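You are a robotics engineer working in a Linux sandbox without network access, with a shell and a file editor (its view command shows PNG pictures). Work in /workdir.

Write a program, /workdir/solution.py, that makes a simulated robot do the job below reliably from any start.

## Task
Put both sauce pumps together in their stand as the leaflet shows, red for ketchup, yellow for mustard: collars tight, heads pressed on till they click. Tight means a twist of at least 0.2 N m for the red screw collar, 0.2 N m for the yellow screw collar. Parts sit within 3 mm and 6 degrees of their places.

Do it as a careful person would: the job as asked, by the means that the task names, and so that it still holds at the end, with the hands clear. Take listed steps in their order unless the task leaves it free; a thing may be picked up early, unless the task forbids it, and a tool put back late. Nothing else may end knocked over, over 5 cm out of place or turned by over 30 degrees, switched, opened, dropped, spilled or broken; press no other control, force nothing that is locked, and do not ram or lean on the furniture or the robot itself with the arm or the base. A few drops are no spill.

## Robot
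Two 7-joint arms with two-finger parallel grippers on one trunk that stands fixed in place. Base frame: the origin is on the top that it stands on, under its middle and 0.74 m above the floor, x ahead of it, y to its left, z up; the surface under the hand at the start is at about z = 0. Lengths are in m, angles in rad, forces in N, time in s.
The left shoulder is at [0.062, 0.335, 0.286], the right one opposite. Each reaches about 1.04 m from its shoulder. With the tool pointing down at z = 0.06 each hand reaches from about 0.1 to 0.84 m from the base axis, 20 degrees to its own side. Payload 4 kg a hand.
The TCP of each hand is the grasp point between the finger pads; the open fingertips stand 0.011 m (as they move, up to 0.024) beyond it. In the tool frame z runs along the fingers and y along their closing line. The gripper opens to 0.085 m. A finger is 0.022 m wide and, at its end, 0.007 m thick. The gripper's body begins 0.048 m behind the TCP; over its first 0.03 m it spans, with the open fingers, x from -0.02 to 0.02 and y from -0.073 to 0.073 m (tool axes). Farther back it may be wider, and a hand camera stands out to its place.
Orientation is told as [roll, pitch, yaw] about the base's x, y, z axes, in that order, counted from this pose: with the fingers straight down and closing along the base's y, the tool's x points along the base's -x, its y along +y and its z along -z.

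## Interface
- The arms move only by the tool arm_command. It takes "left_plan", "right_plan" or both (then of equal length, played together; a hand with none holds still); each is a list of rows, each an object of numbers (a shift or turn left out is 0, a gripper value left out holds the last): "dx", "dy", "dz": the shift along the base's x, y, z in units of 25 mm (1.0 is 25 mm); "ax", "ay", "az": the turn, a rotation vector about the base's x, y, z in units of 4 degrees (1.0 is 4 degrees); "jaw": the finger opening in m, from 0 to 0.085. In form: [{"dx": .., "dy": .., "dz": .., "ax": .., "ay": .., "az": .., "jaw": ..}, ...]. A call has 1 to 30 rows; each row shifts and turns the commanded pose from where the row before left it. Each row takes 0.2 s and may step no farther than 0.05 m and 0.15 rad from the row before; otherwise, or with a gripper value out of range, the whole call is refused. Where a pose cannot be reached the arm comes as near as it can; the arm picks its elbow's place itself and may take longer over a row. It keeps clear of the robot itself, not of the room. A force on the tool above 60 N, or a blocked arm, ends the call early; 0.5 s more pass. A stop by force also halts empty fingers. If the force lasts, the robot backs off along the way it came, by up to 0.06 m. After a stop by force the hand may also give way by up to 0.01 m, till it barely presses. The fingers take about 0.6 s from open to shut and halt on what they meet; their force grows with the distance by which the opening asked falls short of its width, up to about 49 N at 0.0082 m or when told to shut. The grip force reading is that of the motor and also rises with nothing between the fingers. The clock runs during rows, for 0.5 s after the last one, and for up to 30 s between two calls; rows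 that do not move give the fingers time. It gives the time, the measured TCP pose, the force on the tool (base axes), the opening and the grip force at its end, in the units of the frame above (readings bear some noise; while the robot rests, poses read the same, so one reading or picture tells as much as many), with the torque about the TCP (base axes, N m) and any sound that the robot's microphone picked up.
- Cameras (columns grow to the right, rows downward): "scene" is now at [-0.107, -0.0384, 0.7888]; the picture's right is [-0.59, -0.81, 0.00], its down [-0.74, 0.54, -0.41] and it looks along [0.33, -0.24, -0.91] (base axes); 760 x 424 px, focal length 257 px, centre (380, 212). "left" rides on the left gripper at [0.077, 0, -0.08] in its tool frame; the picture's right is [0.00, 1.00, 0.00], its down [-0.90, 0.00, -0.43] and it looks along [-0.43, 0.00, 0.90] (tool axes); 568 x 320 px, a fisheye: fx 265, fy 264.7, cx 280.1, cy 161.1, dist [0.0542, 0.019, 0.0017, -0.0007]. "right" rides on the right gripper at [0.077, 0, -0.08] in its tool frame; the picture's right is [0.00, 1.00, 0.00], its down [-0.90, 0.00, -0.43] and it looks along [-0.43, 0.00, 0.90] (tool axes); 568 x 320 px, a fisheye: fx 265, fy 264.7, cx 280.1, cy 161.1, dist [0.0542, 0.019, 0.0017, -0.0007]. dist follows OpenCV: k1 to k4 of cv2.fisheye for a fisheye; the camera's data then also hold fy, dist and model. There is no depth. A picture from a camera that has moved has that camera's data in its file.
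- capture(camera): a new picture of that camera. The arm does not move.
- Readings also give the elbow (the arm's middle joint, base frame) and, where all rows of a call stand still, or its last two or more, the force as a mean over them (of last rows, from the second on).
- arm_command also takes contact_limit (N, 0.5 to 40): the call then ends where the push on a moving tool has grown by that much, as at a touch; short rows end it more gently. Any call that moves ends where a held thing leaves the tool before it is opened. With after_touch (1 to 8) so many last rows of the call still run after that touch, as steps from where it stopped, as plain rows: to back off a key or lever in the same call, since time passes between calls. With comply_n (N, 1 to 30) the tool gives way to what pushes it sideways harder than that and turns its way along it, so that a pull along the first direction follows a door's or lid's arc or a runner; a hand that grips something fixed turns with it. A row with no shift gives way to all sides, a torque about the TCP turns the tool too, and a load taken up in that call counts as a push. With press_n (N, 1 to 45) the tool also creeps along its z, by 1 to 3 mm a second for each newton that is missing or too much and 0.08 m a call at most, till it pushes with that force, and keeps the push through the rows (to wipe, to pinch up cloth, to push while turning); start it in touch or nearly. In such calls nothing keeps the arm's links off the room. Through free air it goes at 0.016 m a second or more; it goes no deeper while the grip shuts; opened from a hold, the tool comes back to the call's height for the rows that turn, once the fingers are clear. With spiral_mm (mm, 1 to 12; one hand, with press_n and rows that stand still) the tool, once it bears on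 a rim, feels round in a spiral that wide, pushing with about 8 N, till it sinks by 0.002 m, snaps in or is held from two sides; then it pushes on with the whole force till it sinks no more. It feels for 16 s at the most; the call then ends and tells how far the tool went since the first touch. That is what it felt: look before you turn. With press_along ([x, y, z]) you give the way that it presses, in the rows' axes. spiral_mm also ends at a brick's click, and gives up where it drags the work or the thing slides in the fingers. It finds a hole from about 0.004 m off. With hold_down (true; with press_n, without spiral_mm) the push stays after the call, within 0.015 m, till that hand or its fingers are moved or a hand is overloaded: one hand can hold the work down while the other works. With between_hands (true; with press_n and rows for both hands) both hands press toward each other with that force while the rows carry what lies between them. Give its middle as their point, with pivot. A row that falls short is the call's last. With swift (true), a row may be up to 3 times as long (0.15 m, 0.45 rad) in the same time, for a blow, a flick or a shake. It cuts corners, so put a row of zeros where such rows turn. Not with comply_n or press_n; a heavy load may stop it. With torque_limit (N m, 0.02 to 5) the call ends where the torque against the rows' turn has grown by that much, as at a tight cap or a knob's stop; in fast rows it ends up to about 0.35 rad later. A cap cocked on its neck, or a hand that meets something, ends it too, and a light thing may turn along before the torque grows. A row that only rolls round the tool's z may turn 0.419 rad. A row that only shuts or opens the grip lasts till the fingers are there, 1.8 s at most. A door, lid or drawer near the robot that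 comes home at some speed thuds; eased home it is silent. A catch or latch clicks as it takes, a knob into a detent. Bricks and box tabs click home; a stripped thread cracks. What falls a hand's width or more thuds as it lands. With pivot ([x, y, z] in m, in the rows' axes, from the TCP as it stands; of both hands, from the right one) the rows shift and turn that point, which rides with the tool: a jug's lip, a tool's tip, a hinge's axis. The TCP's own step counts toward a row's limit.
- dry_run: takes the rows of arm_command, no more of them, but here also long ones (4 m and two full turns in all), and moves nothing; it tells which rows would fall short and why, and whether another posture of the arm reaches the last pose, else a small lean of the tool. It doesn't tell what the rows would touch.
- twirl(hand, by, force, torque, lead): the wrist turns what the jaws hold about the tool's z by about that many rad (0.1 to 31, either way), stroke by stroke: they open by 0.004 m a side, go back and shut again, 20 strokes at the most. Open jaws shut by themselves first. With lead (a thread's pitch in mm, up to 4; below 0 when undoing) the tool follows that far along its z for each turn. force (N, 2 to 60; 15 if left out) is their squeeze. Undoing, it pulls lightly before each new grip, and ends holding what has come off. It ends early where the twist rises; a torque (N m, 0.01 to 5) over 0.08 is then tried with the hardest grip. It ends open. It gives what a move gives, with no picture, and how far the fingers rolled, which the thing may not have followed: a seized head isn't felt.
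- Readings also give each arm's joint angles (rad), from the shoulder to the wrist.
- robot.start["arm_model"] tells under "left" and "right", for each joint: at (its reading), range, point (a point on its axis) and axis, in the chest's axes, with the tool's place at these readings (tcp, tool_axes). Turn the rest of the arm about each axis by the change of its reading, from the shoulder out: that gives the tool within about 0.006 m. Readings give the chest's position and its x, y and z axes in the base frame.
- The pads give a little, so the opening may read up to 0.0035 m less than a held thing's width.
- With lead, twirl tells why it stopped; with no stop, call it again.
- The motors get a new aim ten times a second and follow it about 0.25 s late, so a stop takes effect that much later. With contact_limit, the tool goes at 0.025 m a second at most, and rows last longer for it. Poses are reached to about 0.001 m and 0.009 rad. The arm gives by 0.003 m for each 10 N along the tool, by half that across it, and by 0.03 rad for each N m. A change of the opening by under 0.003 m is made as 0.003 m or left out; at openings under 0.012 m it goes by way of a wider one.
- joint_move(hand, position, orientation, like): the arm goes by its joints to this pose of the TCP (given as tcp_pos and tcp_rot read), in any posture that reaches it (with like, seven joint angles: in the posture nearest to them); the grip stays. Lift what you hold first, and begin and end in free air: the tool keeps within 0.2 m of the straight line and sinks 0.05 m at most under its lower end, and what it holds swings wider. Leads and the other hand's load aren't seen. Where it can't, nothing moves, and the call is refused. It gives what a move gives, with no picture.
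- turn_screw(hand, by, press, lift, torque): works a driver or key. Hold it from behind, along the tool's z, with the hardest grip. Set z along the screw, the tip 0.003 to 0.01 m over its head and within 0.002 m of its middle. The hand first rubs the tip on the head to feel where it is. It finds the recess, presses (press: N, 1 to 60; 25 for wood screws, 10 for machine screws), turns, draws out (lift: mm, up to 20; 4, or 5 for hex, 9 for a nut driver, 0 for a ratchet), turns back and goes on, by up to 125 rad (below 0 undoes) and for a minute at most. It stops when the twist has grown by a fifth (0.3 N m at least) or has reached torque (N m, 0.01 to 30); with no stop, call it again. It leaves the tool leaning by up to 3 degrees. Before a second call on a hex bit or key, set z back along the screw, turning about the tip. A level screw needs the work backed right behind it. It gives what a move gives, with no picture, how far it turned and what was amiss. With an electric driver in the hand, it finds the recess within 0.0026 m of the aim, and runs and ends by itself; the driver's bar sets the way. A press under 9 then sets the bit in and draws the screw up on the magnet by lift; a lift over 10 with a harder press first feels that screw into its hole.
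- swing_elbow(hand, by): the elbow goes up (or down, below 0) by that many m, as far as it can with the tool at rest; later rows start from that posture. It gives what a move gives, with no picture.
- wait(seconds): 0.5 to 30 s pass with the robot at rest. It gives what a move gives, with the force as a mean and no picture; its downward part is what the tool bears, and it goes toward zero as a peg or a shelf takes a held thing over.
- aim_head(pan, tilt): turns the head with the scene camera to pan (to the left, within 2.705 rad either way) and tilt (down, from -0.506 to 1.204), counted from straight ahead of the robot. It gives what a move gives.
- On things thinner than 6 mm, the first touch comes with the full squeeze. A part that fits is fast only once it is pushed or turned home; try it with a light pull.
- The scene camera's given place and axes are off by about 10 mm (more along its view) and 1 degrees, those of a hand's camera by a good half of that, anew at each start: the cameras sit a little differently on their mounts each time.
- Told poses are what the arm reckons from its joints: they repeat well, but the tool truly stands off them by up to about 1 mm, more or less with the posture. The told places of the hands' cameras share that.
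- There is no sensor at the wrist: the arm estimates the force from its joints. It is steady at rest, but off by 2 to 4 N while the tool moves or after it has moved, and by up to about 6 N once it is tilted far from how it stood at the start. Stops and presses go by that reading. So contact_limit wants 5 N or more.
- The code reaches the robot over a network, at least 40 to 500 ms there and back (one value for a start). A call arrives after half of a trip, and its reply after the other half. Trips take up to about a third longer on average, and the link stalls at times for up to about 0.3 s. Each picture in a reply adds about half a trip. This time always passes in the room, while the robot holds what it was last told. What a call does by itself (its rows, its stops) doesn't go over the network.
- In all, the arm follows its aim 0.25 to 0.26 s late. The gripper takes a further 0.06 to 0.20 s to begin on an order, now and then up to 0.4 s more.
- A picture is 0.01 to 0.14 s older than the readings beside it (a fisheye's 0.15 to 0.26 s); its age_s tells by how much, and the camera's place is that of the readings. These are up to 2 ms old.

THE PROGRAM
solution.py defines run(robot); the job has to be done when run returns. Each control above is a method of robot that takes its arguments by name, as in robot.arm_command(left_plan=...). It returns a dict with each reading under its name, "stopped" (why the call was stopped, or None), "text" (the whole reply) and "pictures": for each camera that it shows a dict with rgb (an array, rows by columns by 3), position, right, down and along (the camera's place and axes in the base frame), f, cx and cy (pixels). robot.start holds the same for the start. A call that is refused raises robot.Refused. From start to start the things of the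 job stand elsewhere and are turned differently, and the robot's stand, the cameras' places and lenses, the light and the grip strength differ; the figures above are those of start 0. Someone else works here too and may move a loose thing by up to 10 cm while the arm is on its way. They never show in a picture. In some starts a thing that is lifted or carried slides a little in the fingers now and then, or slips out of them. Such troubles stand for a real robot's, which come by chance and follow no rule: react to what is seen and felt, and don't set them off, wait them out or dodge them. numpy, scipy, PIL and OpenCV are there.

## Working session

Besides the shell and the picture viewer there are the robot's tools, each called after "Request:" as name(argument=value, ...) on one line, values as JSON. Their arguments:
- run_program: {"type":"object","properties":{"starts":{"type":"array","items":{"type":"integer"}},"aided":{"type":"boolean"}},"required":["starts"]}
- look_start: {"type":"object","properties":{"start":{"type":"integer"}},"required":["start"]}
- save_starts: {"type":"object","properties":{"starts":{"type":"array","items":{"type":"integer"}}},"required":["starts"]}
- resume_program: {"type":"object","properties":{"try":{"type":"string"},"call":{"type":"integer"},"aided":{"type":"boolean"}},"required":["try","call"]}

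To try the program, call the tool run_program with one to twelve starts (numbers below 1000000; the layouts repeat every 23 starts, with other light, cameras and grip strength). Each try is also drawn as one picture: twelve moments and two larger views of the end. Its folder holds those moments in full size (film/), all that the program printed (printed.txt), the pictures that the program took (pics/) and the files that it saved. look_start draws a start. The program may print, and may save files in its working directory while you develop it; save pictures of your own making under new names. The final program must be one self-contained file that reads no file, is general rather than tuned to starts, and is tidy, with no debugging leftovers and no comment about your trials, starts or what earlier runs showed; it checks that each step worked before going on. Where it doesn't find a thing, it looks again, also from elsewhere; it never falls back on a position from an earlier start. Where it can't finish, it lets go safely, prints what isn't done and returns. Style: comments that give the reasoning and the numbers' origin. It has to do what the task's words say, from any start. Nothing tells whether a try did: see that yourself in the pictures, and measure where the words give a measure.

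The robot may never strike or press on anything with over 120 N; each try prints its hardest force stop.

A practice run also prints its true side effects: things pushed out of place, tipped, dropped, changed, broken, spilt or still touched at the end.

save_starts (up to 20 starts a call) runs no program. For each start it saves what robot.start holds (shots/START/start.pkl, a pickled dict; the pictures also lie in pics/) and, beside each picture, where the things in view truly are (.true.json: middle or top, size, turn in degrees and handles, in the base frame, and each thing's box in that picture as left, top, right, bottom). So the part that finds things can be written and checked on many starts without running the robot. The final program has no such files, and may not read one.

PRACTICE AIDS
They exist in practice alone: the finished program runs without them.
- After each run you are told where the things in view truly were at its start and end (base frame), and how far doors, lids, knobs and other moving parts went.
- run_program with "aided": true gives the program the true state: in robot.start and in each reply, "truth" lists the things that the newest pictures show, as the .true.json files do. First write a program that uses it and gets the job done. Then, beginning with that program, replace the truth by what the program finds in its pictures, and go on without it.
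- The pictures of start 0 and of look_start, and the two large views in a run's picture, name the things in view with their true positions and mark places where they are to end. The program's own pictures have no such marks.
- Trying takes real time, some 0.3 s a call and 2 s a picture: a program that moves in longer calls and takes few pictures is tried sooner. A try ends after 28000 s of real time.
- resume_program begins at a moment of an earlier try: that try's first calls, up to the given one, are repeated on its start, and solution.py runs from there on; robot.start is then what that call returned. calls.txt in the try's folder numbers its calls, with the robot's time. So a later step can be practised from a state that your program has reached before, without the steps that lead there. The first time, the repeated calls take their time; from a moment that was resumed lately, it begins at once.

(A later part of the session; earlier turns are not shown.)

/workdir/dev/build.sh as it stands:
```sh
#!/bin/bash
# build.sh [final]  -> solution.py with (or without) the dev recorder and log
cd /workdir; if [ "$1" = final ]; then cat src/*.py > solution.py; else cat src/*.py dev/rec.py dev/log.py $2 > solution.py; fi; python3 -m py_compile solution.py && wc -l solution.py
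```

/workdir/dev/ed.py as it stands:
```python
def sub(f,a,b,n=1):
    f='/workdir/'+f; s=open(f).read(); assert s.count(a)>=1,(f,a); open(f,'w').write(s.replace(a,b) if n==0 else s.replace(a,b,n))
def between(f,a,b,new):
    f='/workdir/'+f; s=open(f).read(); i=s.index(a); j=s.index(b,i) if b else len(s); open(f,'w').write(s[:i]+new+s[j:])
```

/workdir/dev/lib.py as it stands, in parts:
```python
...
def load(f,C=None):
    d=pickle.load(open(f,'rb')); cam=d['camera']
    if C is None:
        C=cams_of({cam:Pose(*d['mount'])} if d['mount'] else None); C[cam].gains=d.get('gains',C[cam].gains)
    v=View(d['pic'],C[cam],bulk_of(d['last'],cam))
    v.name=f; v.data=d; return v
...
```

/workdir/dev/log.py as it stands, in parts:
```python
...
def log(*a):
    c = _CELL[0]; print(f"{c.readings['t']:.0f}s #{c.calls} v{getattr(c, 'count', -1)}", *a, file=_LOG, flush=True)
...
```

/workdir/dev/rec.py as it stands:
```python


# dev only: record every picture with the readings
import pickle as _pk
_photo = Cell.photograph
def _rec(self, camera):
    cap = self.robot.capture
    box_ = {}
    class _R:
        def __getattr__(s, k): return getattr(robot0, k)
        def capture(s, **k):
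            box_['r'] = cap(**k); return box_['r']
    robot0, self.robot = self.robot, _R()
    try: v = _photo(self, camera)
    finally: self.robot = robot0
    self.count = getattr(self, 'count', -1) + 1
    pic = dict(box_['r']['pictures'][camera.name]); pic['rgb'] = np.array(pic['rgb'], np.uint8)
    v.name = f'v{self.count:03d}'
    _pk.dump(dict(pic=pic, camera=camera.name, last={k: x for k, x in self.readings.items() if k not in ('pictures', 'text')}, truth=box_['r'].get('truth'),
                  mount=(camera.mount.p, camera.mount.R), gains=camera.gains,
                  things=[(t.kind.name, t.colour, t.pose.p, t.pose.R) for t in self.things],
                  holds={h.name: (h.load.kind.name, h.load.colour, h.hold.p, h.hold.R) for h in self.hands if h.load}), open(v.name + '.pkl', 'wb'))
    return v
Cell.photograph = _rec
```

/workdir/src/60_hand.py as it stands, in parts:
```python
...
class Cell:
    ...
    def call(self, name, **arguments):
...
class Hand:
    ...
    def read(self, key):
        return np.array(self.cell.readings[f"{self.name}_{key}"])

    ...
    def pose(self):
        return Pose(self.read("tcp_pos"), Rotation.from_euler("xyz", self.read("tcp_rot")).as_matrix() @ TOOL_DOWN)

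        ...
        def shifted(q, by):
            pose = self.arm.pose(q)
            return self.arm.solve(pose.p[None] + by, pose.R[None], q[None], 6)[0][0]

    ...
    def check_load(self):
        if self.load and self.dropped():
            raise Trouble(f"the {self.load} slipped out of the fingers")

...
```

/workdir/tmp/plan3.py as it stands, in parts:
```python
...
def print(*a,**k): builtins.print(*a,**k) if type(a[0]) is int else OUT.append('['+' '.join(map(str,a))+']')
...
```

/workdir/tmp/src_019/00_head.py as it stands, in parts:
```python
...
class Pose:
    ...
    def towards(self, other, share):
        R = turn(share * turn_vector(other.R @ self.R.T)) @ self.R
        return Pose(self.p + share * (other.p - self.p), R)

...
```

```bash
cd /workdir && cat > tmp/e.py <<'E'
exec(open('/workdir/dev/ed.py').read())
between('src/60_hand.py','        if stopped:  # the command then lies','            if not guard:','''        if stopped:  # a touch leaves the command on the line, as far along as the tool got; other stops, at the tool
            share = (self.pose.p - start.p) @ (pose.p - start.p) / max(far, MM) ** 2
            self.aim = start.towards(pose, share) if "row's line" in stopped else self.pose
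''')
E
python tmp/e.py; cat > dev/inject.py <<'E'


# dev only: let some parts fall during the first lift, to practise the recovery
_take = Job.take
_INJ = {}
def _injecting_take(self, visit):
    if not _INJ:
        _INJ['rng'] = np.random.default_rng(int(abs(np.sum(self.cell.robot.start['pictures']['scene']['rgb'], dtype=np.int64))))
        _INJ['kinds'] = list(_INJ['rng'].choice([k.name for k in STEPS], 3, replace=False, p=np.array([.5, 1, 1, 1.5, .5, 1, 1.5, 2]) / 9))
        log('INJECT plan', _INJ['kinds'])
    hand = visit.hand
    if visit.part.kind.name in _INJ['kinds']:
        glide = hand.glide
        def faulty(pose, *a, **k):
            if hand.load and hand.load.kind.name in _INJ['kinds']:
                _INJ['kinds'].remove(hand.load.kind.name)
                h = _INJ['rng'].uniform(0.015, 0.08)
                glide(hand.aim.shifted(h * EZ), 0.05)
                log('INJECT drop', hand.load, round(h * 1000))
                self.cell.call('arm_command', **{hand.name + '_plan': [{'jaw': min(hand.gap + 0.012, OPEN), 'dz': 0.3}, {'dz': 0.4}, {'dz': 0.4}, {'dz': 0.4}, {'dz': 0.4}]})
                hand.aim = hand.pose
                hand.width = 1.0
                hand.check_load()
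            return glide(pose, *a, **k)
        hand.glide = faulty
        try: return _take(self, visit)
        finally: del hand.glide
    return _take(self, visit)
Job.take = _injecting_take
E
dev/build.sh dev dev/inject.py; python - <<'E'
import pickle
d=pickle.load(open('/workdir/shots/0/start.pkl','rb')); print(d.keys(), d['pictures'].keys())
E
sed -n 30,50p dev/log.py | cut -c1-250
```

```text
2415 solution.py
dict_keys(['stopped', 'text', 't', 'left_tcp_pos', 'left_tcp_rot', 'left_contact_force', 'left_moment', 'left_finger_gap', 'left_gripper_force', 'left_joint angles', 'left_elbow', 'right_tcp_pos', 'right_tcp_rot', 'right_contact_force', 'right_moment', 'right_finger_gap', 'right_gripper_force', 'right_joint angles', 'right_elbow', 'chest position', 'chest axes', 'head pan, tilt', 'pictures', 'arm_model']) dict_keys(['scene', 'right', 'left'])
    def g(*a, **k):
        s = before(*a, **k) if before else None
        r = f(*a, **k)
        if after: after(r, s, *a, **k)
        return r
    setattr(cls, name, g)
def _six(P): return _v(P.p) + _v(turn_vector(P.R), 1 / DEG)
def _lean(v): return f'{np.arccos(np.clip(-v.tool.axis[2], -1, 1)) / DEG:.0f}'
_wrap(Counter, 'survey', lambda r, s, self: log('survey', 'stand', _six(r.pose), 'mounts', *[_six(h.camera.mount) for h in self.cell.hands], 'lost', *self.lost))
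_wrap(Counter, 'gather', lambda r, s, self, *a, **k: log('gather', len(s), 'wanted; lost', *self.lost, *([f'| {t} {_v(t.middle, d=0)} {t.pose.tilt / DEG:.0f}' for t in s if t not in self.lost] if len(s) < 8 else [])), lambda self, *a, **k: list(self.
def _rev(r, s, self, t, views):
    sh, n = support(t, views, self.others(t)); log('  review', t, r, f'{sh:.2f}/{n:.0f}', 'moved', _v(t.middle - s), _true(t))
_wrap(Counter, 'review', _rev, lambda self, t, v: t.middle)
_wrap(Job, 'step', None, lambda self, k, s: log('=====', s, k.name, f'cpu {_time.process_time():.0f}'))
_wrap(Job, 'take', lambda r, s, self, v: log(' taken, gap', _v(v.hand.gap)), lambda self, v: log(' take', v.part, v.hand.name, _v(v.part.middle, d=0), 'lean', _lean(v), f'cost {v.cost:.0f} grip {v.grip.cost:.0f} open {v.opening * 1000:.0f}'))
_wrap(Job, 'leave', None, lambda self, v: log(' leave', v.hand.load, 'at', v.place.host, _v(v.place.pose.p, d=0), 'lean', _lean(v), f'drop {v.drop * 1000:.0f}'))
def _load(r, s, self, h, view):
    t = h.load.at(h.pose @ h.hold); sh, n = support(t, [view], self.cell.things)
    log('  load', f'{sh:.2f}/{n:.0f}', 'moved', _v(h.hold(t.kind.middle) - s(t.kind.middle)), _v(turn_vector(h.hold.R @ s.R.T), 1 / DEG), _true(t))
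_wrap(Job, 'review_load', _load, lambda self, h, v: h.hold)
def _host(r, s, self, host, views, *part):
```

Request:
run_program(starts=[138,139,141,143,144,145,147,150,153,155,157,159], aided=true)

```text
start 138: the program ran to its end; ended at 2160 s after 1296 calls; force stops 0; side effects: none; picture: runs/021_start138/film.png
truly, at the start (base frame, m): sauce jar middle [0.066, -0.161, 0.05], turned -20.0 degrees; red jar lid middle [0.207, -0.29, 0.013], turned 89.0 degrees; pump barrel middle [0.529, -0.284, 0.057], turned -83.0 degrees; valve ball middle [0.33, -0.11, 0.027], turned 15.0 degrees; pump spring middle [0.266, 0.001, 0.009], turned -5.0 degrees; red plunger middle [0.466, -0.03, 0.033], turned -17.0 degrees; sauce jar middle [0.955, -0.11, 0.05], turned -165.0 degrees; yellow jar lid middle [0.922, -0.297, 0.013], turned 79.0 degrees; pump barrel middle [1.05, -0.125, 0.057], turned 43.0 degrees; pump spring middle [0.586, -0.273, 0.02], turned -169.0 degrees; yellow plunger middle [0.789, -0.361, 0.033], turned -121.0 degrees; red screw collar middle [0.419, -0.121, 0.015], turned 98.0 degrees; red pump head middle [0.362, -0.288, 0.015], turned 175.0 degrees; yellow screw collar middle [0.554, -0.048, 0.012], turned 71.0 degrees; yellow pump head middle [0.762, -0.209, 0.015], turned 124.0 degrees; leaflet middle [0.418, 0.161, 0.133], turned -20.0 degrees
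truly, at the end (base frame, m): sauce jar middle [0.602, -0.149, 0.056], turned 0.0 degrees; red jar lid middle [0.298, -0.187, 0.013], turned 95.0 degrees; pump barrel middle [0.396, -0.278, 0.013], turned -84.0 degrees; red plunger middle [0.463, -0.301, 0.022], turned -7.0 degrees; sauce jar middle [0.499, -0.149, 0.056], turned -180.0 degrees; yellow jar lid middle [0.602, -0.148, 0.112], turned 179.0 degrees; pump barrel middle [0.602, -0.149, 0.071], turned -7.0 degrees; yellow plunger middle [0.603, -0.148, 0.142], turned -73.0 degrees; red screw collar middle [0.458, -0.299, 0.022], turned 27.0 degrees; red pump head middle [0.351, -0.287, 0.015], turned -167.0 degrees; yellow screw collar middle [0.602, -0.148, 0.125], turned 51.0 degrees; yellow pump head middle [0.717, -0.337, 0.015], turned 83.0 degrees
red barrel: the barrel slipped out of the fingers
red ball: the ball is not where it was
red collar: the red collar slipped out of the fingers
red collar: the red collar lies otherwise than it seemed from afar
red collar: the red collar does not go into its place
red collar: the red collar does not go into its place
red collar: the red collar slipped out of the fingers
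red collar: no collar was found for the red pump
red collar: no collar was found for the red pump
red collar: no collar was found for the red pump
yellow head: the yellow head slipped out of the fingers
yellow head: the yellow head slipped out of the fingers
yellow head: the fingers did not close on the yellow head as they should
yellow head: the fingers did not close on the yellow head as they should
yellow head: the fingers did not close on the yellow head as they should
yellow head: the yellow head lies otherwise than it seemed from afar
yellow head: the yellow head lies otherwise than it seemed from afar
yellow head: the fingers did not close on the yellow head as they should
red pump: not done: collar, head
yellow pump: not done: head

start 139: the program ran to its end; ended at 2407 s after 1512 calls; force stops 0; side effects: none; picture: runs/021_start139/film.png
truly, at the start (base frame, m): sauce jar middle [0.839, -0.235, 0.05], turned 135.0 degrees; red jar lid middle [0.724, -0.135, 0.013], turned -154.0 degrees; pump barrel middle [0.39, -0.186, 0.057], turned 110.0 degrees; valve ball middle [0.617, -0.248, 0.027], turned 122.0 degrees; pump spring middle [0.728, -0.026, 0.02], turned 81.0 degrees; red plunger middle [0.362, -0.105, 0.008], turned -48.0 degrees; sauce jar middle [0.121, 0.138, 0.05], turned -168.0 degrees; yellow jar lid middle [0.201, 0.298, 0.013], turned 126.0 degrees; pump barrel middle [0.511, -0.063, 0.063], turned 126.0 degrees; valve ball middle [0.355, 0.038, 0.027], turned 150.0 degrees; pump spring middle [0.302, 0.231, 0.02], turned 49.0 degrees; yellow plunger middle [0.591, 0.074, 0.033], turned 135.0 degrees; red screw collar middle [0.819, -0.372, 0.012], turned 20.0 degrees; red pump head middle [0.645, 0.002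, 0.015], turned 154.0 degrees; yellow screw collar middle [0.418, 0.188, 0.012], turned 109.0 degrees; yellow pump head middle [0.535, 0.128, 0.015], turned -67.0 degrees
truly, at the end (base frame, m): sauce jar middle [0.531, -0.108, 0.056], turned 136.0 degrees; red jar lid middle [0.531, -0.108, 0.112], turned 136.0 degrees; red plunger middle [0.53, -0.108, 0.142], turned -144.0 degrees; sauce jar middle [0.459, -0.033, 0.056], turned 135.0 degrees; yellow jar lid middle [0.459, -0.032, 0.112], turned 134.0 degrees; yellow plunger middle [0.458, -0.032, 0.142], turned 97.0 degrees; red screw collar middle [0.531, -0.108, 0.125], turned 109.0 degrees; red pump head middle [0.637, 0.004, 0.012], turned -175.0 degrees; yellow screw collar middle [0.459, -0.032, 0.125], turned 77.0 degrees; yellow pump head middle [0.48, -0.01, 0.177], turned 135.0 degrees
red jar: the barrel slipped out of the fingers
red barrel: the barrel is not where it was
red barrel: the red head slipped out of the fingers
red barrel: the barrel is not where it was
red barrel: the barrel lies otherwise than it seemed from afar
red collar: the red collar slipped out of the fingers
red head: the red head is not where it was
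red head: no head was found for the red pump
red head: no head was found for the red pump
red head: no head was found for the red pump
red head: no head was found for the red pump
red head: no head was found for the red pump
red head: no head was found for the red pump
red head: no head was found for the red pump
red pump: not done: head
yellow pump: done

start 141: the program ran to its end; ended at 1971 s after 974 calls; force stops 0; side effects: none; picture: runs/021_start141/film.png
truly, at the start (base frame, m): sauce jar middle [0.294, -0.386, 0.05], turned -172.0 degrees; red jar lid middle [0.598, -0.379, 0.013], turned 163.0 degrees; pump barrel middle [0.389, -0.365, 0.057], turned 174.0 degrees; valve ball middle [0.422, -0.134, 0.027], turned 81.0 degrees; pump spring middle [0.649, -0.152, 0.02], turned -33.0 degrees; red plunger middle [0.356, 0.096, 0.033], turned 62.0 degrees; sauce jar middle [0.474, 0.531, 0.05], turned -6.0 degrees; yellow jar lid middle [0.547, 0.391, 0.013], turned 53.0 degrees; pump barrel middle [0.443, 0.088, 0.063], turned -40.0 degrees; valve ball middle [0.369, 0.247, 0.027], turned 67.0 degrees; pump spring middle [0.573, 0.191, 0.02], turned 35.0 degrees; yellow plunger middle [0.338, 0.143, 0.033], turned 103.0 degrees; red screw collar middle [0.585, -0.007, 0.012], turned -53.0 degrees; red pump head middle [0.522, -0.144, 0.015], turned -57.0 degrees; yellow screw collar middle [0.386, 0.502, 0.012], turned 43.0 degrees; yellow pump head middle [0.61, 0.088, 0.015], turned 56.0 degrees
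truly, at the end (base frame, m): sauce jar middle [0.449, -0.003, 0.056], turned -90.0 degrees; red jar lid middle [0.449, -0.003, 0.112], turned -90.0 degrees; red plunger middle [0.367, 0.147, 0.008], turned -171.0 degrees; sauce jar middle [0.45, 0.102, 0.056], turned -89.0 degrees; yellow jar lid middle [0.45, 0.102, 0.113], turned 90.0 degrees; pump barrel middle [0.448, -0.003, 0.071], turned -61.0 degrees; yellow plunger middle [0.451, 0.101, 0.144], turned 127.0 degrees; red screw collar middle [0.585, -0.007, 0.012], turned -53.0 degrees; red pump head middle [0.522, -0.144, 0.015], turned -57.0 degrees; yellow screw collar middle [0.45, 0.102, 0.126], turned -31.0 degrees; yellow pump head middle [0.597, 0.063, 0.015], turned -73.0 degrees
red jar: the jar slipped out of the fingers
red plunger: the red plunger slipped out of the fingers
red plunger: no hand can move the red plunger
red plunger: no hand can move the red plunger
red plunger: no hand can move the red plunger
red plunger: no hand can move the red plunger
red plunger: no hand can move the red plunger
red plunger: no hand can move the red plunger
red plunger: no hand can move the red plunger
yellow head: the yellow head slipped out of the fingers
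yellow head: the fingers did not close on the yellow head as they should
yellow head: the fingers met something on their way to the yellow head
yellow head: the fingers did not close on the yellow head as they should
yellow head: the fingers did not close on the yellow head as they should
yellow head: the fingers did not close on the yellow head as they should
yellow head: the fingers did not close on the yellow head as they should
yellow head: the fingers did not close on the yellow head as they should
red pump: not done: plunger, collar, head
yellow pump: not done: head

start 143: the program ran to its end; ended at 2229 s after 1283 calls; force stops 0; side effects: none; picture: runs/021_start143/film.png
truly, at the start (base frame, m): sauce jar middle [0.814, -0.326, 0.05], turned -166.0 degrees; red jar lid middle [0.867, -0.197, 0.013], turned -53.0 degrees; pump barrel middle [0.6, 0.035, 0.057], turned -113.0 degrees; valve ball middle [0.552, -0.301, 0.027], turned 126.0 degrees; pump spring middle [0.721, -0.031, 0.02], turned 169.0 degrees; red plunger middle [0.666, -0.157, 0.033], turned -63.0 degrees; sauce jar middle [0.158, 0.14, 0.05], turned 103.0 degrees; yellow jar lid middle [0.246, 0.359, 0.013], turned 171.0 degrees; pump barrel middle [0.222, 0.028, 0.057], turned 142.0 degrees; valve ball middle [0.376, 0.061, 0.027], turned 129.0 degrees; pump spring middle [0.528, 0.169, 0.02], turned 84.0 degrees; yellow plunger middle [0.405, -0.016, 0.039], turned -107.0 degrees; red screw collar middle [0.609, -0.122, 0.019], turned -11.0 degrees; red pump head middle [0.672, -0.284, 0.015], turned 13.0 degrees; yellow screw collar middle [0.275, 0.228, 0.012], turned 177.0 degrees; yellow pump head middle [0.406, 0.201, 0.015], turned -16.0 degrees
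truly, at the end (base frame, m): sauce jar middle [0.458, -0.034, 0.056], turned -44.0 degrees; red jar lid middle [0.516, -0.044, 0.075], turned 135.0 degrees; pump barrel middle [0.505, 0.082, 0.013], turned 11.0 degrees; red plunger middle [0.483, 0.149, 0.022], turned 24.0 degrees; sauce jar middle [0.533, -0.108, 0.056], turned -45.0 degrees; yellow jar lid middle [0.458, -0.034, 0.112], turned 136.0 degrees; yellow plunger middle [0.458, -0.034, 0.142], turned -105.0 degrees; red screw collar middle [0.485, 0.144, 0.022], turned -129.0 degrees; red pump head middle [0.672, -0.284, 0.015], turned 13.0 degrees; yellow screw collar middle [0.458, -0.034, 0.125], turned 132.0 degrees; yellow pump head middle [0.377, 0.201, 0.015], turned -146.0 degrees
red barrel: the barrel slipped out of the fingers
red collar: the red collar slipped out of the fingers
red collar: the red collar does not go into its place
red collar: the red collar does not go into its place
red collar: the red collar does not go into its place
red collar: the red collar is not where it was
red collar: no collar was found for the red pump
red collar: no collar was found for the red pump
red collar: no collar was found for the red pump
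yellow head: the yellow head slipped out of the fingers
yellow head: the yellow head lies otherwise than it seemed from afar
yellow head: the fingers did not close on the yellow head as they should
yellow head: the yellow head lies otherwise than it seemed from afar
yellow head: the fingers did not close on the yellow head as they should
yellow head: the fingers did not close on the yellow head as they should
yellow head: the fingers did not close on the yellow head as they should
yellow head: the fingers did not close on the yellow head as they should
red pump: not done: collar, head
yellow pump: not done: head

start 144: the simulator could not run this start; take another

start 145: the program ran to its end; ended at 1652 s after 1115 calls; force stops 0; side effects: none; picture: runs/021_start145/film.png
truly, at the start (base frame, m): sauce jar middle [0.737, -0.483, 0.05], turned -44.0 degrees; red jar lid middle [0.873, -0.247, 0.013], turned 47.0 degrees; pump barrel middle [0.461, -0.048, 0.063], turned 37.0 degrees; valve ball middle [0.618, -0.26, 0.027], turned 137.0 degrees; pump spring middle [0.685, -0.062, 0.02], turned 51.0 degrees; red plunger middle [0.76, -0.295, 0.033], turned -20.0 degrees; sauce jar middle [0.207, -0.105, 0.05], turned 166.0 degrees; yellow jar lid middle [0.17, 0.195, 0.013], turned -68.0 degrees; pump barrel middle [0.228, 0.334, 0.057], turned -112.0 degrees; valve ball middle [0.402, 0.111, 0.027], turned 158.0 degrees; pump spring middle [0.476, -0.202, 0.02], turned -151.0 degrees; yellow plunger middle [0.299, 0.068, 0.043], turned 176.0 degrees; red screw collar middle [0.816, -0.35, 0.012], turned 25.0 degrees; red pump head middle [0.73, -0.154, 0.015], turned 161.0 degrees; yellow screw collar middle [0.57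, 0.083, 0.012], turned -44.0 degrees; yellow pump head middle [0.42, 0.245, 0.015], turned -41.0 degrees
truly, at the end (base frame, m): sauce jar middle [0.458, -0.034, 0.056], turned -44.0 degrees; red jar lid middle [0.531, -0.107, 0.112], turned 135.0 degrees; pump barrel middle [0.531, -0.108, 0.071], turned -49.0 degrees; red plunger middle [0.768, -0.254, 0.008], turned -12.0 degrees; sauce jar middle [0.531, -0.107, 0.056], turned 135.0 degrees; yellow jar lid middle [0.458, -0.034, 0.112], turned 135.0 degrees; yellow plunger middle [0.458, -0.034, 0.142], turned 140.0 degrees; red screw collar middle [0.816, -0.35, 0.012], turned 25.0 degrees; red pump head middle [0.73, -0.154, 0.015], turned 161.0 degrees; yellow screw collar middle [0.458, -0.034, 0.125], turned -45.0 degrees; yellow pump head middle [0.428, 0.295, 0.012], turned 105.0 degrees
red plunger: the red plunger slipped out of the fingers
red plunger: no hand can move the red plunger
red plunger: no hand can move the red plunger
red plunger: no hand can move the red plunger
red plunger: no hand can move the red plunger
red plunger: no hand can move the red plunger
red plunger: no hand can move the red plunger
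red plunger: no hand can move the red plunger
yellow collar: the yellow collar slipped out of the fingers
yellow head: the yellow head slipped out of the fingers
yellow head: the fingers did not close on the yellow head as they should
yellow head: no head was found for the yellow pump
yellow head: no head was found for the yellow pump
yellow head: no head was found for the yellow pump
yellow head: no head was found for the yellow pump
yellow head: no head was found for the yellow pump
yellow head: no head was found for the yellow pump
red pump: not done: plunger, collar, head
yellow pump: not done: head

start 147: the program ran to its end; ended at 1286 s after 703 calls; force stops 0; side effects: none; picture: runs/021_start147/film.png
truly, at the start (base frame, m): sauce jar middle [0.696, -0.413, 0.05], turned 121.0 degrees; red jar lid middle [0.828, -0.33, 0.013], turned 37.0 degrees; pump barrel middle [0.515, -0.043, 0.06], turned -92.0 degrees; valve ball middle [0.612, -0.182, 0.027], turned 131.0 degrees; pump spring middle [0.474, -0.257, 0.02], turned 178.0 degrees; red plunger middle [0.597, 0.033, 0.033], turned 60.0 degrees; sauce jar middle [0.159, 0.249, 0.05], turned 165.0 degrees; yellow jar lid middle [0.374, 0.285, 0.013], turned 104.0 degrees; pump barrel middle [0.286, -0.058, 0.057], turned -134.0 degrees; valve ball middle [0.338, 0.11, 0.027], turned 133.0 degrees; pump spring middle [0.299, 0.18, 0.03], turned -59.0 degrees; yellow plunger middle [0.549, 0.181, 0.033], turned 150.0 degrees; red screw collar middle [0.697, -0.073, 0.012], turned -179.0 degrees; red pump head middle [0.795, -0.206, 0.015], turned -65.0 degrees; yellow screw collar middle [0.442, 0.196, 0.012], turned -55.0 degrees; yellow pump head middle [0.532, 0.077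, 0.015], turned -44.0 degrees
truly, at the end (base frame, m): sauce jar middle [0.532, -0.106, 0.056], turned -45.0 degrees; red jar lid middle [0.532, -0.106, 0.112], turned 135.0 degrees; pump barrel middle [0.56, -0.273, 0.016], turned 131.0 degrees; valve ball middle [0.532, -0.106, 0.073], turned 44.0 degrees; pump spring middle [0.533, -0.106, 0.089], turned 152.0 degrees; red plunger middle [0.533, -0.106, 0.142], turned 57.0 degrees; sauce jar middle [0.159, 0.249, 0.05], turned 165.0 degrees; yellow jar lid middle [0.374, 0.285, 0.013], turned 104.0 degrees; pump barrel middle [0.532, -0.106, 0.071], turned -167.0 degrees; valve ball middle [0.338, 0.11, 0.027], turned 133.0 degrees; pump spring middle [0.299, 0.18, 0.03], turned -59.0 degrees; yellow plunger middle [0.549, 0.181, 0.033], turned 150.0 degrees; red screw collar middle [0.532, -0.106, 0.125], turned 170.0 degrees; red pump head middle [0.554, -0.084, 0.179], turned 135.0 degrees; yellow screw collar middle [0.442, 0.196, 0.012], turned -55.0 degrees; yellow pump head middle [0.532, 0.077, 0.015], turned -44.0 degrees
red jar: the barrel lies otherwise than it seemed from afar
red jar: the barrel slipped out of the fingers
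red jar: the jar slipped out of the fingers
red jar: the barrel is not where it was
red jar: the jar lies otherwise than it seemed from afar
yellow jar: no clear way for the right arm
yellow jar: no clear way for the right arm
yellow jar: no clear way for the right arm
yellow jar: no clear way for the right arm
yellow jar: no clear way for the right arm
yellow jar: no clear way for the right arm
yellow jar: no clear way for the right arm
yellow jar: no clear way for the right arm
red lid: the red lid slipped out of the fingers
red lid: the red lid slipped out of the fingers
red head: the red head slipped out of the fingers
red pump: done
yellow pump: not done: jar, lid, barrel, ball, spring, plunger, collar, head

start 150: the program ran to its end; ended at 494 s after 271 calls; force stops 7, the hardest at 66 N; side effects: none; picture: runs/021_start150/film.png
truly, at the start (base frame, m): sauce jar middle [0.207, -0.357, 0.05], turned -152.0 degrees; red jar lid middle [0.589, -0.53, 0.013], turned 160.0 degrees; pump barrel middle [0.586, -0.387, 0.057], turned 49.0 degrees; valve ball middle [0.413, -0.243, 0.027], turned 86.0 degrees; pump spring middle [0.421, -0.433, 0.02], turned -87.0 degrees; red plunger middle [0.317, -0.077, 0.033], turned -74.0 degrees; sauce jar middle [0.319, 0.356, 0.05], turned -4.0 degrees; yellow jar lid middle [0.57, 0.403, 0.013], turned 142.0 degrees; pump barrel middle [0.354, 0.166, 0.057], turned -23.0 degrees; valve ball middle [0.533, 0.128, 0.027], turned 96.0 degrees; pump spring middle [0.445, 0.272, 0.009], turned 7.0 degrees; yellow plunger middle [0.334, 0.072, 0.033], turned -68.0 degrees; red screw collar middle [0.331, -0.156, 0.012], turned -116.0 degrees; red pump head middle [0.557, -0.288, 0.015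], turned 121.0 degrees; yellow screw collar middle [0.461, -0.097, 0.018], turned 123.0 degrees; yellow pump head middle [0.62, 0.097, 0.015], turned 27.0 degrees
truly, at the end (base frame, m): sauce jar middle [0.207, -0.357, 0.05], turned -152.0 degrees; red jar lid middle [0.589, -0.53, 0.013], turned 160.0 degrees; pump barrel middle [0.586, -0.387, 0.057], turned 49.0 degrees; valve ball middle [0.413, -0.243, 0.027], turned 86.0 degrees; pump spring middle [0.421, -0.433, 0.02], turned -87.0 degrees; red plunger middle [0.317, -0.077, 0.033], turned -74.0 degrees; sauce jar middle [0.319, 0.356, 0.05], turned -4.0 degrees; yellow jar lid middle [0.57, 0.403, 0.013], turned 142.0 degrees; pump barrel middle [0.354, 0.166, 0.057], turned -23.0 degrees; valve ball middle [0.533, 0.128, 0.027], turned 96.0 degrees; pump spring middle [0.445, 0.272, 0.009], turned 7.0 degrees; yellow plunger middle [0.334, 0.072, 0.033], turned -68.0 degrees; red screw collar middle [0.331, -0.156, 0.012], turned -116.0 degrees; red pump head middle [0.557, -0.288, 0.015], turned 121.0 degrees; yellow screw collar middle [0.43, -0.097, 0.018], turned 120.0 degrees; yellow pump head middle [0.62, 0.097, 0.015], turned 27.0 degrees
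red jar: the yellow collar is not where it was
red jar: the fingers met something on their way to the yellow collar
red jar: the fingers met something on their way to the yellow collar
red jar: the fingers met something on their way to the yellow collar
red jar: the right arm was stopped: stopped in row 1 (right hand): the arm was blocked (hand on something outside); the commanded pose is now the measured one
red jar: the right arm was stopped: stopped in row 2 (right hand): the held thing left the tool; the commanded pose is now the measured one
red jar: the fingers met something on their way to the yellow collar
red jar: the fingers met something on their way to the yellow collar
yellow jar: the right arm was stopped: stopped in row 1 (right hand): the arm was blocked (hand on something outside); the commanded pose is now the measured one
yellow jar: the right arm was stopped: stopped in row 2 (right hand): the force on the tool passed its limit at 65 N (the readings are from after the stop); the commanded pose is now the measured one
yellow jar: the right arm was stopped: stopped in row 2 (right hand): the held thing left the tool; the commanded pose is now the measured one
yellow jar: the fingers met something on their way to the yellow collar
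yellow jar: the fingers met something on their way to the yellow collar
yellow jar: the right arm was stopped: stopped in row 2 (right hand): the force on the tool passed its limit at 64 N (the readings are from after the stop); the commanded pose is now the measured one
yellow jar: the fingers met something on their way to the yellow collar
yellow jar: the right arm was stopped: stopped in row 2 (right hand): the force on the tool passed its limit at 66 N (the readings are from after the stop); the commanded pose is now the measured one
red pump: not done: jar, lid, barrel, ball, spring, plunger, collar, head
yellow pump: not done: jar, lid, barrel, ball, spring, plunger, collar, head

start 153: the program ran to its end; ended at 1995 s after 1060 calls; force stops 0; side effects: none; picture: runs/021_start153/film.png
truly, at the start (base frame, m): sauce jar middle [0.747, -0.413, 0.05], turned 3.0 degrees; red jar lid middle [0.923, -0.347, 0.013], turned -142.0 degrees; pump barrel middle [0.824, -0.168, 0.057], turned -114.0 degrees; valve ball middle [0.608, -0.236, 0.027], turned 115.0 degrees; pump spring middle [0.593, -0.11, 0.026], turned 42.0 degrees; red plunger middle [0.789, -0.11, 0.033], turned -112.0 degrees; sauce jar middle [0.112, 0.175, 0.05], turned -11.0 degrees; yellow jar lid middle [0.392, 0.246, 0.013], turned -10.0 degrees; pump barrel middle [0.496, 0.174, 0.057], turned -134.0 degrees; valve ball middle [0.341, 0.11, 0.027], turned 137.0 degrees; pump spring middle [0.243, -0.018, 0.02], turned -143.0 degrees; yellow plunger middle [0.556, 0.033, 0.033], turned 103.0 degrees; red screw collar middle [0.459, -0.211, 0.012], turned 148.0 degrees; red pump head middle [0.712, -0.056, 0.015], turned -180.0 degrees; yellow screw collar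 middle [0.192, 0.259, 0.012], turned -176.0 degrees; yellow pump head middle [0.267, 0.333, 0.015], turned 43.0 degrees
truly, at the end (base frame, m): sauce jar middle [0.532, -0.106, 0.056], turned -45.0 degrees; red jar lid middle [0.532, -0.106, 0.112], turned 135.0 degrees; red plunger middle [0.795, -0.062, 0.008], turned 164.0 degrees; sauce jar middle [0.458, -0.034, 0.056], turned -44.0 degrees; yellow jar lid middle [0.458, -0.034, 0.112], turned -45.0 degrees; pump barrel middle [0.531, -0.106, 0.071], turned -137.0 degrees; yellow plunger middle [0.458, -0.034, 0.142], turned 101.0 degrees; red screw collar middle [0.459, -0.211, 0.012], turned 148.0 degrees; red pump head middle [0.709, -0.056, 0.015], turned -179.0 degrees; yellow screw collar middle [0.458, -0.034, 0.125], turned 159.0 degrees; yellow pump head middle [0.239, 0.279, 0.015], turned -79.0 degrees
yellow jar: the jar is not where it was
red ball: the ball slipped out of the fingers
red plunger: the red plunger slipped out of the fingers
red plunger: no hand can move the red plunger
red plunger: no hand can move the red plunger
red plunger: no hand can move the red plunger
red plunger: no hand can move the red plunger
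red plunger: no hand can move the red plunger
red plunger: no hand can move the red plunger
red plunger: no hand can move the red plunger
yellow head: the yellow head slipped out of the fingers
yellow head: the fingers did not close on the yellow head as they should
yellow head: the fingers did not close on the yellow head as they should
yellow head: the yellow head lies otherwise than it seemed from afar
yellow head: the fingers did not close on the yellow head as they should
yellow head: the fingers did not close on the yellow head as they should
yellow head: the fingers did not close on the yellow head as they should
yellow head: the fingers did not close on the yellow head as they should
red pump: not done: plunger, collar, head
yellow pump: not done: head

start 155: the program ran to its end; ended at 1831 s after 1094 calls; force stops 0; side effects: none; picture: runs/021_start155/film.png
truly, at the start (base frame, m): sauce jar middle [0.746, -0.494, 0.05], turned 157.0 degrees; red jar lid middle [0.857, -0.318, 0.013], turned -132.0 degrees; pump barrel middle [0.684, -0.134, 0.057], turned -50.0 degrees; pump spring middle [0.458, -0.164, 0.02], turned 130.0 degrees; red plunger middle [0.522, -0.416, 0.033], turned -5.0 degrees; sauce jar middle [0.403, 0.181, 0.05], turned 58.0 degrees; yellow jar lid middle [0.281, 0.272, 0.013], turned 3.0 degrees; pump barrel middle [0.184, 0.198, 0.057], turned -108.0 degrees; valve ball middle [0.37, 0.025, 0.027], turned 134.0 degrees; pump spring middle [0.166, 0.355, 0.02], turned 148.0 degrees; yellow plunger middle [0.349, -0.149, 0.033], turned 34.0 degrees; red screw collar middle [0.768, -0.34, 0.012], turned -168.0 degrees; red pump head middle [0.803, -0.182, 0.015], turned 11.0 degrees; yellow screw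 collar middle [0.158, 0.066, 0.012], turned 123.0 degrees; yellow pump head middle [0.663, -0.036, 0.015], turned -138.0 degrees; leaflet middle [0.205, -0.211, 0.133], turned 132.0 degrees
truly, at the end (base frame, m): sauce jar middle [0.458, -0.034, 0.056], turned 136.0 degrees; red jar lid middle [0.532, -0.107, 0.112], turned -45.0 degrees; pump barrel middle [0.532, -0.108, 0.071], turned -46.0 degrees; pump spring middle [0.533, -0.108, 0.089], turned 177.0 degrees; red plunger middle [0.532, -0.108, 0.148], turned -114.0 degrees; sauce jar middle [0.532, -0.107, 0.056], turned -44.0 degrees; yellow jar lid middle [0.458, -0.034, 0.112], turned -44.0 degrees; valve ball middle [0.532, -0.108, 0.073], turned 137.0 degrees; yellow plunger middle [0.458, -0.034, 0.142], turned 47.0 degrees; red screw collar middle [0.532, -0.107, 0.125], turned -126.0 degrees; red pump head middle [0.792, -0.174, 0.015], turned -127.0 degrees; yellow screw collar middle [0.458, -0.034, 0.125], turned 57.0 degrees; yellow pump head middle [0.48, -0.012, 0.178], turned 136.0 degrees
red spring: the spring slipped out of the fingers
red plunger: the red plunger slipped out of the fingers
red head: the red head slipped out of the fingers
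red head: the fingers did not close on the red head as they should
red head: the fingers did not close on the red head as they should
red head: the fingers did not close on the red head as they should
red head: the fingers did not close on the red head as they should
red head: the fingers did not close on the red head as they should
red head: the fingers did not close on the red head as they should
red head: the fingers did not close on the red head as they should
red pump: not done: head
yellow pump: done

start 157: the simulator could not run this start; take another

start 159: the program ran to its end; ended at 2315 s after 1589 calls; force stops 0; side effects: sauce ball yellow on the floor; picture: runs/021_start159/film.png
truly, at the start (base frame, m): sauce jar middle [0.826, -0.383, 0.05], turned -6.0 degrees; red jar lid middle [0.871, -0.225, 0.013], turned -127.0 degrees; pump barrel middle [0.83, -0.137, 0.057], turned -137.0 degrees; valve ball middle [0.601, -0.237, 0.027], turned 136.0 degrees; pump spring middle [0.468, -0.211, 0.02], turned 139.0 degrees; red plunger middle [0.492, -0.256, 0.033], turned 151.0 degrees; sauce jar middle [0.453, 0.141, 0.05], turned 56.0 degrees; yellow jar lid middle [0.299, 0.268, 0.013], turned 140.0 degrees; pump barrel middle [0.672, -0.129, 0.057], turned 62.0 degrees; valve ball middle [0.354, 0.056, 0.027], turned 137.0 degrees; pump spring middle [0.418, -0.183, 0.02], turned 103.0 degrees; yellow plunger middle [0.578, 0.127, 0.033], turned -37.0 degrees; red screw collar middle [0.739, -0.099, 0.012], turned -5.0 degrees; red pump head middle [0.574, -0.493, 0.015], turned 26.0 degrees; yellow screw collar middle [0.366, -0.141, 0.012], turned 82.0 degrees; yellow pump head middle [0.532, 0.055,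 0.015], turned 101.0 degrees
truly, at the end (base frame, m): sauce jar middle [0.459, -0.033, 0.056], turned 135.0 degrees; red jar lid middle [0.532, -0.108, 0.112], turned -45.0 degrees; pump barrel middle [0.459, -0.033, 0.071], turned -58.0 degrees; pump spring middle [0.468, -0.211, 0.02], turned 139.0 degrees; red plunger middle [0.532, -0.108, 0.142], turned 160.0 degrees; sauce jar middle [0.532, -0.108, 0.056], turned -44.0 degrees; yellow jar lid middle [0.459, -0.033, 0.112], turned 135.0 degrees; yellow plunger middle [0.578, 0.127, 0.033], turned -37.0 degrees; red screw collar middle [0.532, -0.108, 0.125], turned 31.0 degrees; red pump head middle [0.571, -0.495, 0.012], turned 21.0 degrees; yellow screw collar middle [0.366, -0.141, 0.012], turned 82.0 degrees; yellow pump head middle [0.532, 0.055, 0.015], turned 101.0 degrees
red lid: the red lid slipped out of the fingers
red ball: the ball slipped out of the fingers
yellow ball: the ball is not where it was
yellow ball: no ball was found for the yellow pump
yellow ball: no ball was found for the yellow pump
yellow ball: no ball was found for the yellow pump
yellow ball: no ball was found for the yellow pump
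yellow ball: no ball was found for the yellow pump
yellow ball: no ball was found for the yellow pump
yellow ball: no ball was found for the yellow pump
red head: the red head slipped out of the fingers
red head: the fingers did not close on the red head as they should
red head: no head was found for the red pump
red head: no head was found for the red pump
red head: no head was found for the red pump
red head: no head was found for the red pump
red head: no head was found for the red pump
red head: no head was found for the red pump
red pump: not done: head
yellow pump: not done: ball, spring, plunger, collar, head
```

```bash
cd /workdir; for f in runs/021_*/log.txt; do echo "== ${f:5:12}"; grep -E "INJECT drop|left the tool" $f | cut -c1-110; done; echo; grep -h "tip_in" runs/021_*/log.txt | awk '{print $5,$6,$7,$8,$9}' | sort | uniq -c | sort -k2,2 | awk '{printf "%s; ", $0}' | tr -s ' '
```

```text
== 021_start138
486s #281 v58 INJECT drop barrel 54
960s #625 v130 INJECT drop red collar 53
1308s #785 v156     joint_move {'hand': 'right'} STOP stopped (right hand): the held thing left the tool HEARD
1308s #785 v156 TROUBLE the right arm was stopped: stopped (right hand): the held thing left the tool; the com
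1315s #787 v156     arm_command {'contact_limit': 7} STOP stopped in row 16 (right hand): the held thing left 
1882s #1122 v251 INJECT drop yellow head 19
== 021_start139
235s #119 v34 INJECT drop barrel 40
594s #338 v78 INJECT drop red head 35
1306s #822 v183 INJECT drop red collar 17
== 021_start141
324s #151 v40 INJECT drop jar 40
1077s #572 v123 INJECT drop red plunger 55
1589s #789 v179 INJECT drop yellow head 35
== 021_start143
464s #275 v58 INJECT drop barrel 71
941s #626 v134 INJECT drop red collar 78
1930s #1110 v242 INJECT drop yellow head 29
== 021_start145
732s #516 v108 INJECT drop red plunger 53
978s #678 v151 INJECT drop yellow collar 28
1176s #768 v171 INJECT drop yellow head 80
== 021_start147
244s #134 v38     arm_command {} STOP stopped in row 1 (right hand): the held thing left the tool HEARD None [
347s #179 v49 INJECT drop jar 51
630s #301 v76 INJECT drop red lid 26
1163s #637 v150 INJECT drop red head 79
== 021_start150
317s #168 v44     arm_command {} STOP stopped in row 2 (right hand): the held thing left the tool HEARD None [
317s #168 v44 TROUBLE the right arm was stopped: stopped in row 2 (right hand): the held thing left the tool; 
403s #221 v55     arm_command {} STOP stopped in row 2 (right hand): the held thing left the tool HEARD None [
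403s #221 v55 TROUBLE the right arm was stopped: stopped in row 2 (right hand): the held thing left the tool; 
== 021_start153
809s #435 v94 INJECT drop ball 69
1108s #617 v133 INJECT drop red plunger 22
1558s #842 v189 INJECT drop yellow head 26
== 021_start155
706s #444 v96 INJECT drop spring 20
872s #549 v117 INJECT drop red plunger 55
1391s #817 v175 INJECT drop red head 65
== 021_start157
290s #152 v42     arm_command {} STOP stopped in row 6 (right hand): the held thing left the tool HEARD None [
== 021_start159
315s #191 v46 INJECT drop red lid 71
561s #381 v85 INJECT drop ball 76
1647s #1129 v297 INJECT drop red head 46

 1 True to [-0.1 -0.4 0.1]; 1 True to [-0.1 0.1 -0.8]; 1 True to [-0.1 0.3 -0.0]; 1 True to [-0.1 0.8 -0.1]; 1 True to [-0.1 1.3 -0.7]; 1 True to [-0.2 0.3 -0.0]; 1 True to [-0.2 0.6 -0.5]; 1 True to [-0.3 -0.1 -0.1]; 1 True to [-0.3 -0.5 -0.8]; 1 True to [-0.3 0.2 -1.0]; 1 True to [-0.3 1.6 -0.1]; 1 True to [-0.4 -0.0 -0.6]; 1 True to [-0.5 1.2 -0.4]; 1 True to [-0.6 -0.2 0.2]; 1 True to [-0.6 0.2 -0.5]; 1 True to [-0.7 1.5 -0.3]; 1 True to [0.0 -1.5 -0.3]; 1 True to [0.0 0.2 -0.2]; 1 True to [0.0 0.2 0.3]; 1 True to [0.1 -0.8 -0.3]; 1 True to [0.1 0.2 -0.4]; 1 True to [0.1 0.8 -0.8]; 1 True to [0.2 -0.3 0.1]; 1 True to [0.2 0.0 0.0]; 1 True to [0.2 0.6 -1.5]; 1 True to [0.3 -0.1 0.2]; 1 True to [0.4 -0.2 -0.2]; 1 True to [0.4 -0.6 0.1]; 1 True to [0.4 0.1 -1.6]; 1 True to [0.5 -0.1 0.6]; 1 True to [0.5 0.1 -0.4]; 1 True to [0.5 0.6 -0.4]; 1 True to [0.6 -0.0 0.0]; 1 True to [0.6 0.9 0.2]; 1 True to [0.8 0.4 -0.1]; 
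```

```bash
cd /workdir && sed -n 1,46p runs/021_start150/log.txt | cut -c1-230
```

```text
75s #53 v15 gather 20 wanted; lost spring
180s #94 v27 gather 1 wanted; lost | spring [421 -432 20] 0
180s #94 v27 survey stand [449.7 -50.5 -0.0][-0.0 0.0 89.9] mounts [-2.1 3.6 -8.8][-0.1 0.0 -0.2] [7.7 0.9 -1.3][-0.2 -0.4 -0.4] lost
182s #95 v27 ===== red jar cpu 55
182s #95 v27 INJECT plan [np.str_('plunger'), np.str_('ball'), np.str_('head')]
182s #95 v27  take yellow collar right [461 -97 18] lean 0 cost 0 grip 15 open 38
188s #98 v28   review yellow collar True 0.92/70 moved [-0.0 0.7 0.0] err[0.3 0.5 0.0] tilt 0.0/0
192s #101 v29   review yellow collar False 0.01/72 moved [0.0 0.0 0.0] err[30.3 0.5 0.0] tilt 0.0/0
192s #101 v29 TROUBLE the yellow collar is not where it was
195s #102 v29 ===== red jar cpu 56
212s #114 v33 gather 1 wanted; lost | yellow collar [431 -97 18] 0
212s #114 v33  take yellow collar right [431 -97 18] lean 0 cost 3 grip 15 open 38
219s #117 v34   review yellow collar True 0.85/70 moved [0.0 -0.3 0.0] err[0.1 -0.2 -0.0] tilt 0.0/0
223s #120 v35   review yellow collar True 0.69/65 moved [0.6 -0.2 -0.0] err[0.7 -0.5 -0.0] tilt 0.0/0
226s #122 v35     arm_command {'contact_limit': 8} STOP  changed by as much as was asked HEARD None [-1.9 0.9 1.0]
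226s #122 v35 TROUBLE the fingers met something on their way to the yellow collar
229s #123 v35 ===== red jar cpu 58
229s #123 v35  take yellow collar right [432 -97 18] lean 0 cost 2 grip 15 open 38
243s #128 v36   review yellow collar True 0.87/88 moved [-0.1 1.1 -0.0] err[0.6 0.6 -0.0] tilt 0.0/0
246s #131 v37   review yellow collar True 0.74/114 moved [-0.1 -0.1 0.0] err[0.4 0.5 -0.0] tilt 0.0/0
253s #133 v37     arm_command {'contact_limit': 8} STOP stopped in row 2 (right hand): the force on the tool passed its limit at 63 N (the readings are from after the stop) HEARD None [-1.5 0.0 -0.1]
253s #133 v37 TROUBLE the fingers met something on their way to the yellow collar
256s #134 v37 ===== red jar cpu 59
256s #134 v37  take yellow collar right [431 -97 18] lean 0 cost 6 grip 15 open 38
261s #138 v38   review yellow collar True 0.86/86 moved [0.2 0.2 -0.0] err[0.6 0.7 -0.0] tilt 0.0/0
264s #141 v39   review yellow collar True 0.76/119 moved [0.1 -0.1 -0.0] err[0.6 0.6 -0.0] tilt 0.0/0
271s #143 v39     arm_command {'contact_limit': 8} STOP stopped in row 2 (right hand): the force on the tool passed its limit at 63 N (the readings are from after the stop) HEARD None [-1.3 2.6 -0.3]
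271s #143 v39 TROUBLE the fingers met something on their way to the yellow collar
274s #144 v39 ===== red jar cpu 60
274s #144 v39  take yellow collar right [432 -96 18] lean 0 cost 3 grip 15 open 38
288s #149 v40   review yellow collar True 0.86/87 moved [-0.9 -0.7 0.0] err[-0.2 -0.1 -0.0] tilt 0.0/0
291s #152 v41   review yellow collar True 0.71/105 moved [0.0 0.4 -0.0] err[-0.2 0.3 -0.0] tilt 0.0/0
299s #156 v42   review yellow collar True 0.61/79 moved [-0.0 -0.1 0.0] err[-0.2 0.3 0.0] tilt 0.0/0
303s #159 v42     arm_command {} STOP stopped in row 1 (right hand): the arm was blocked (hand on something outside) HEARD None [-3.8 0.0 5.1]
303s #159 v42 TROUBLE the right arm was stopped: stopped in row 1 (right hand): the arm was blocked (hand on something outside); the commanded pose is now the measured one
306s #160 v42 ===== red jar cpu 62
306s #160 v42  take yellow collar right [431 -97 18] lean 0 cost 5 grip 15 open 27
311s #164 v43   review yellow collar True 0.89/88 moved [-1.2 -0.6 -0.0] err[-0.5 0.6 -0.0] tilt 0.0/0
314s #167 v44   review yellow collar True 0.75/117 moved [0.3 0.2 0.0] err[-0.2 0.8 -0.0] tilt 0.0/0
317s #168 v44     arm_command {} STOP stopped in row 2 (right hand): the held thing left the tool HEARD None [-2.6 -0.9 7.1]
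317s #168 v44 TROUBLE the right arm was stopped: stopped in row 2 (right hand): the held thing left the tool; the commanded pose is now the measured one
320s #169 v44 ===== red jar cpu 63
320s #169 v44  take yellow collar right [430 -97 18] lean 0 cost 6 grip 15 open 38
326s #173 v45   review yellow collar True 0.88/89 moved [0.2 0.0 -0.0] err[-0.0 0.8 -0.0] tilt 0.0/0
329s #176 v46   review yellow collar True 0.67/115 moved [0.2 -0.0 -0.0] err[0.1 0.8 -0.0] tilt 0.0/0
336s #178 v46     arm_command {'contact_limit': 8} STOP stopped in row 2 (right hand): the force on the tool passed its limit at 62 N (the readings are from after the stop) HEARD None [-4.3 0.1 2.2]
```

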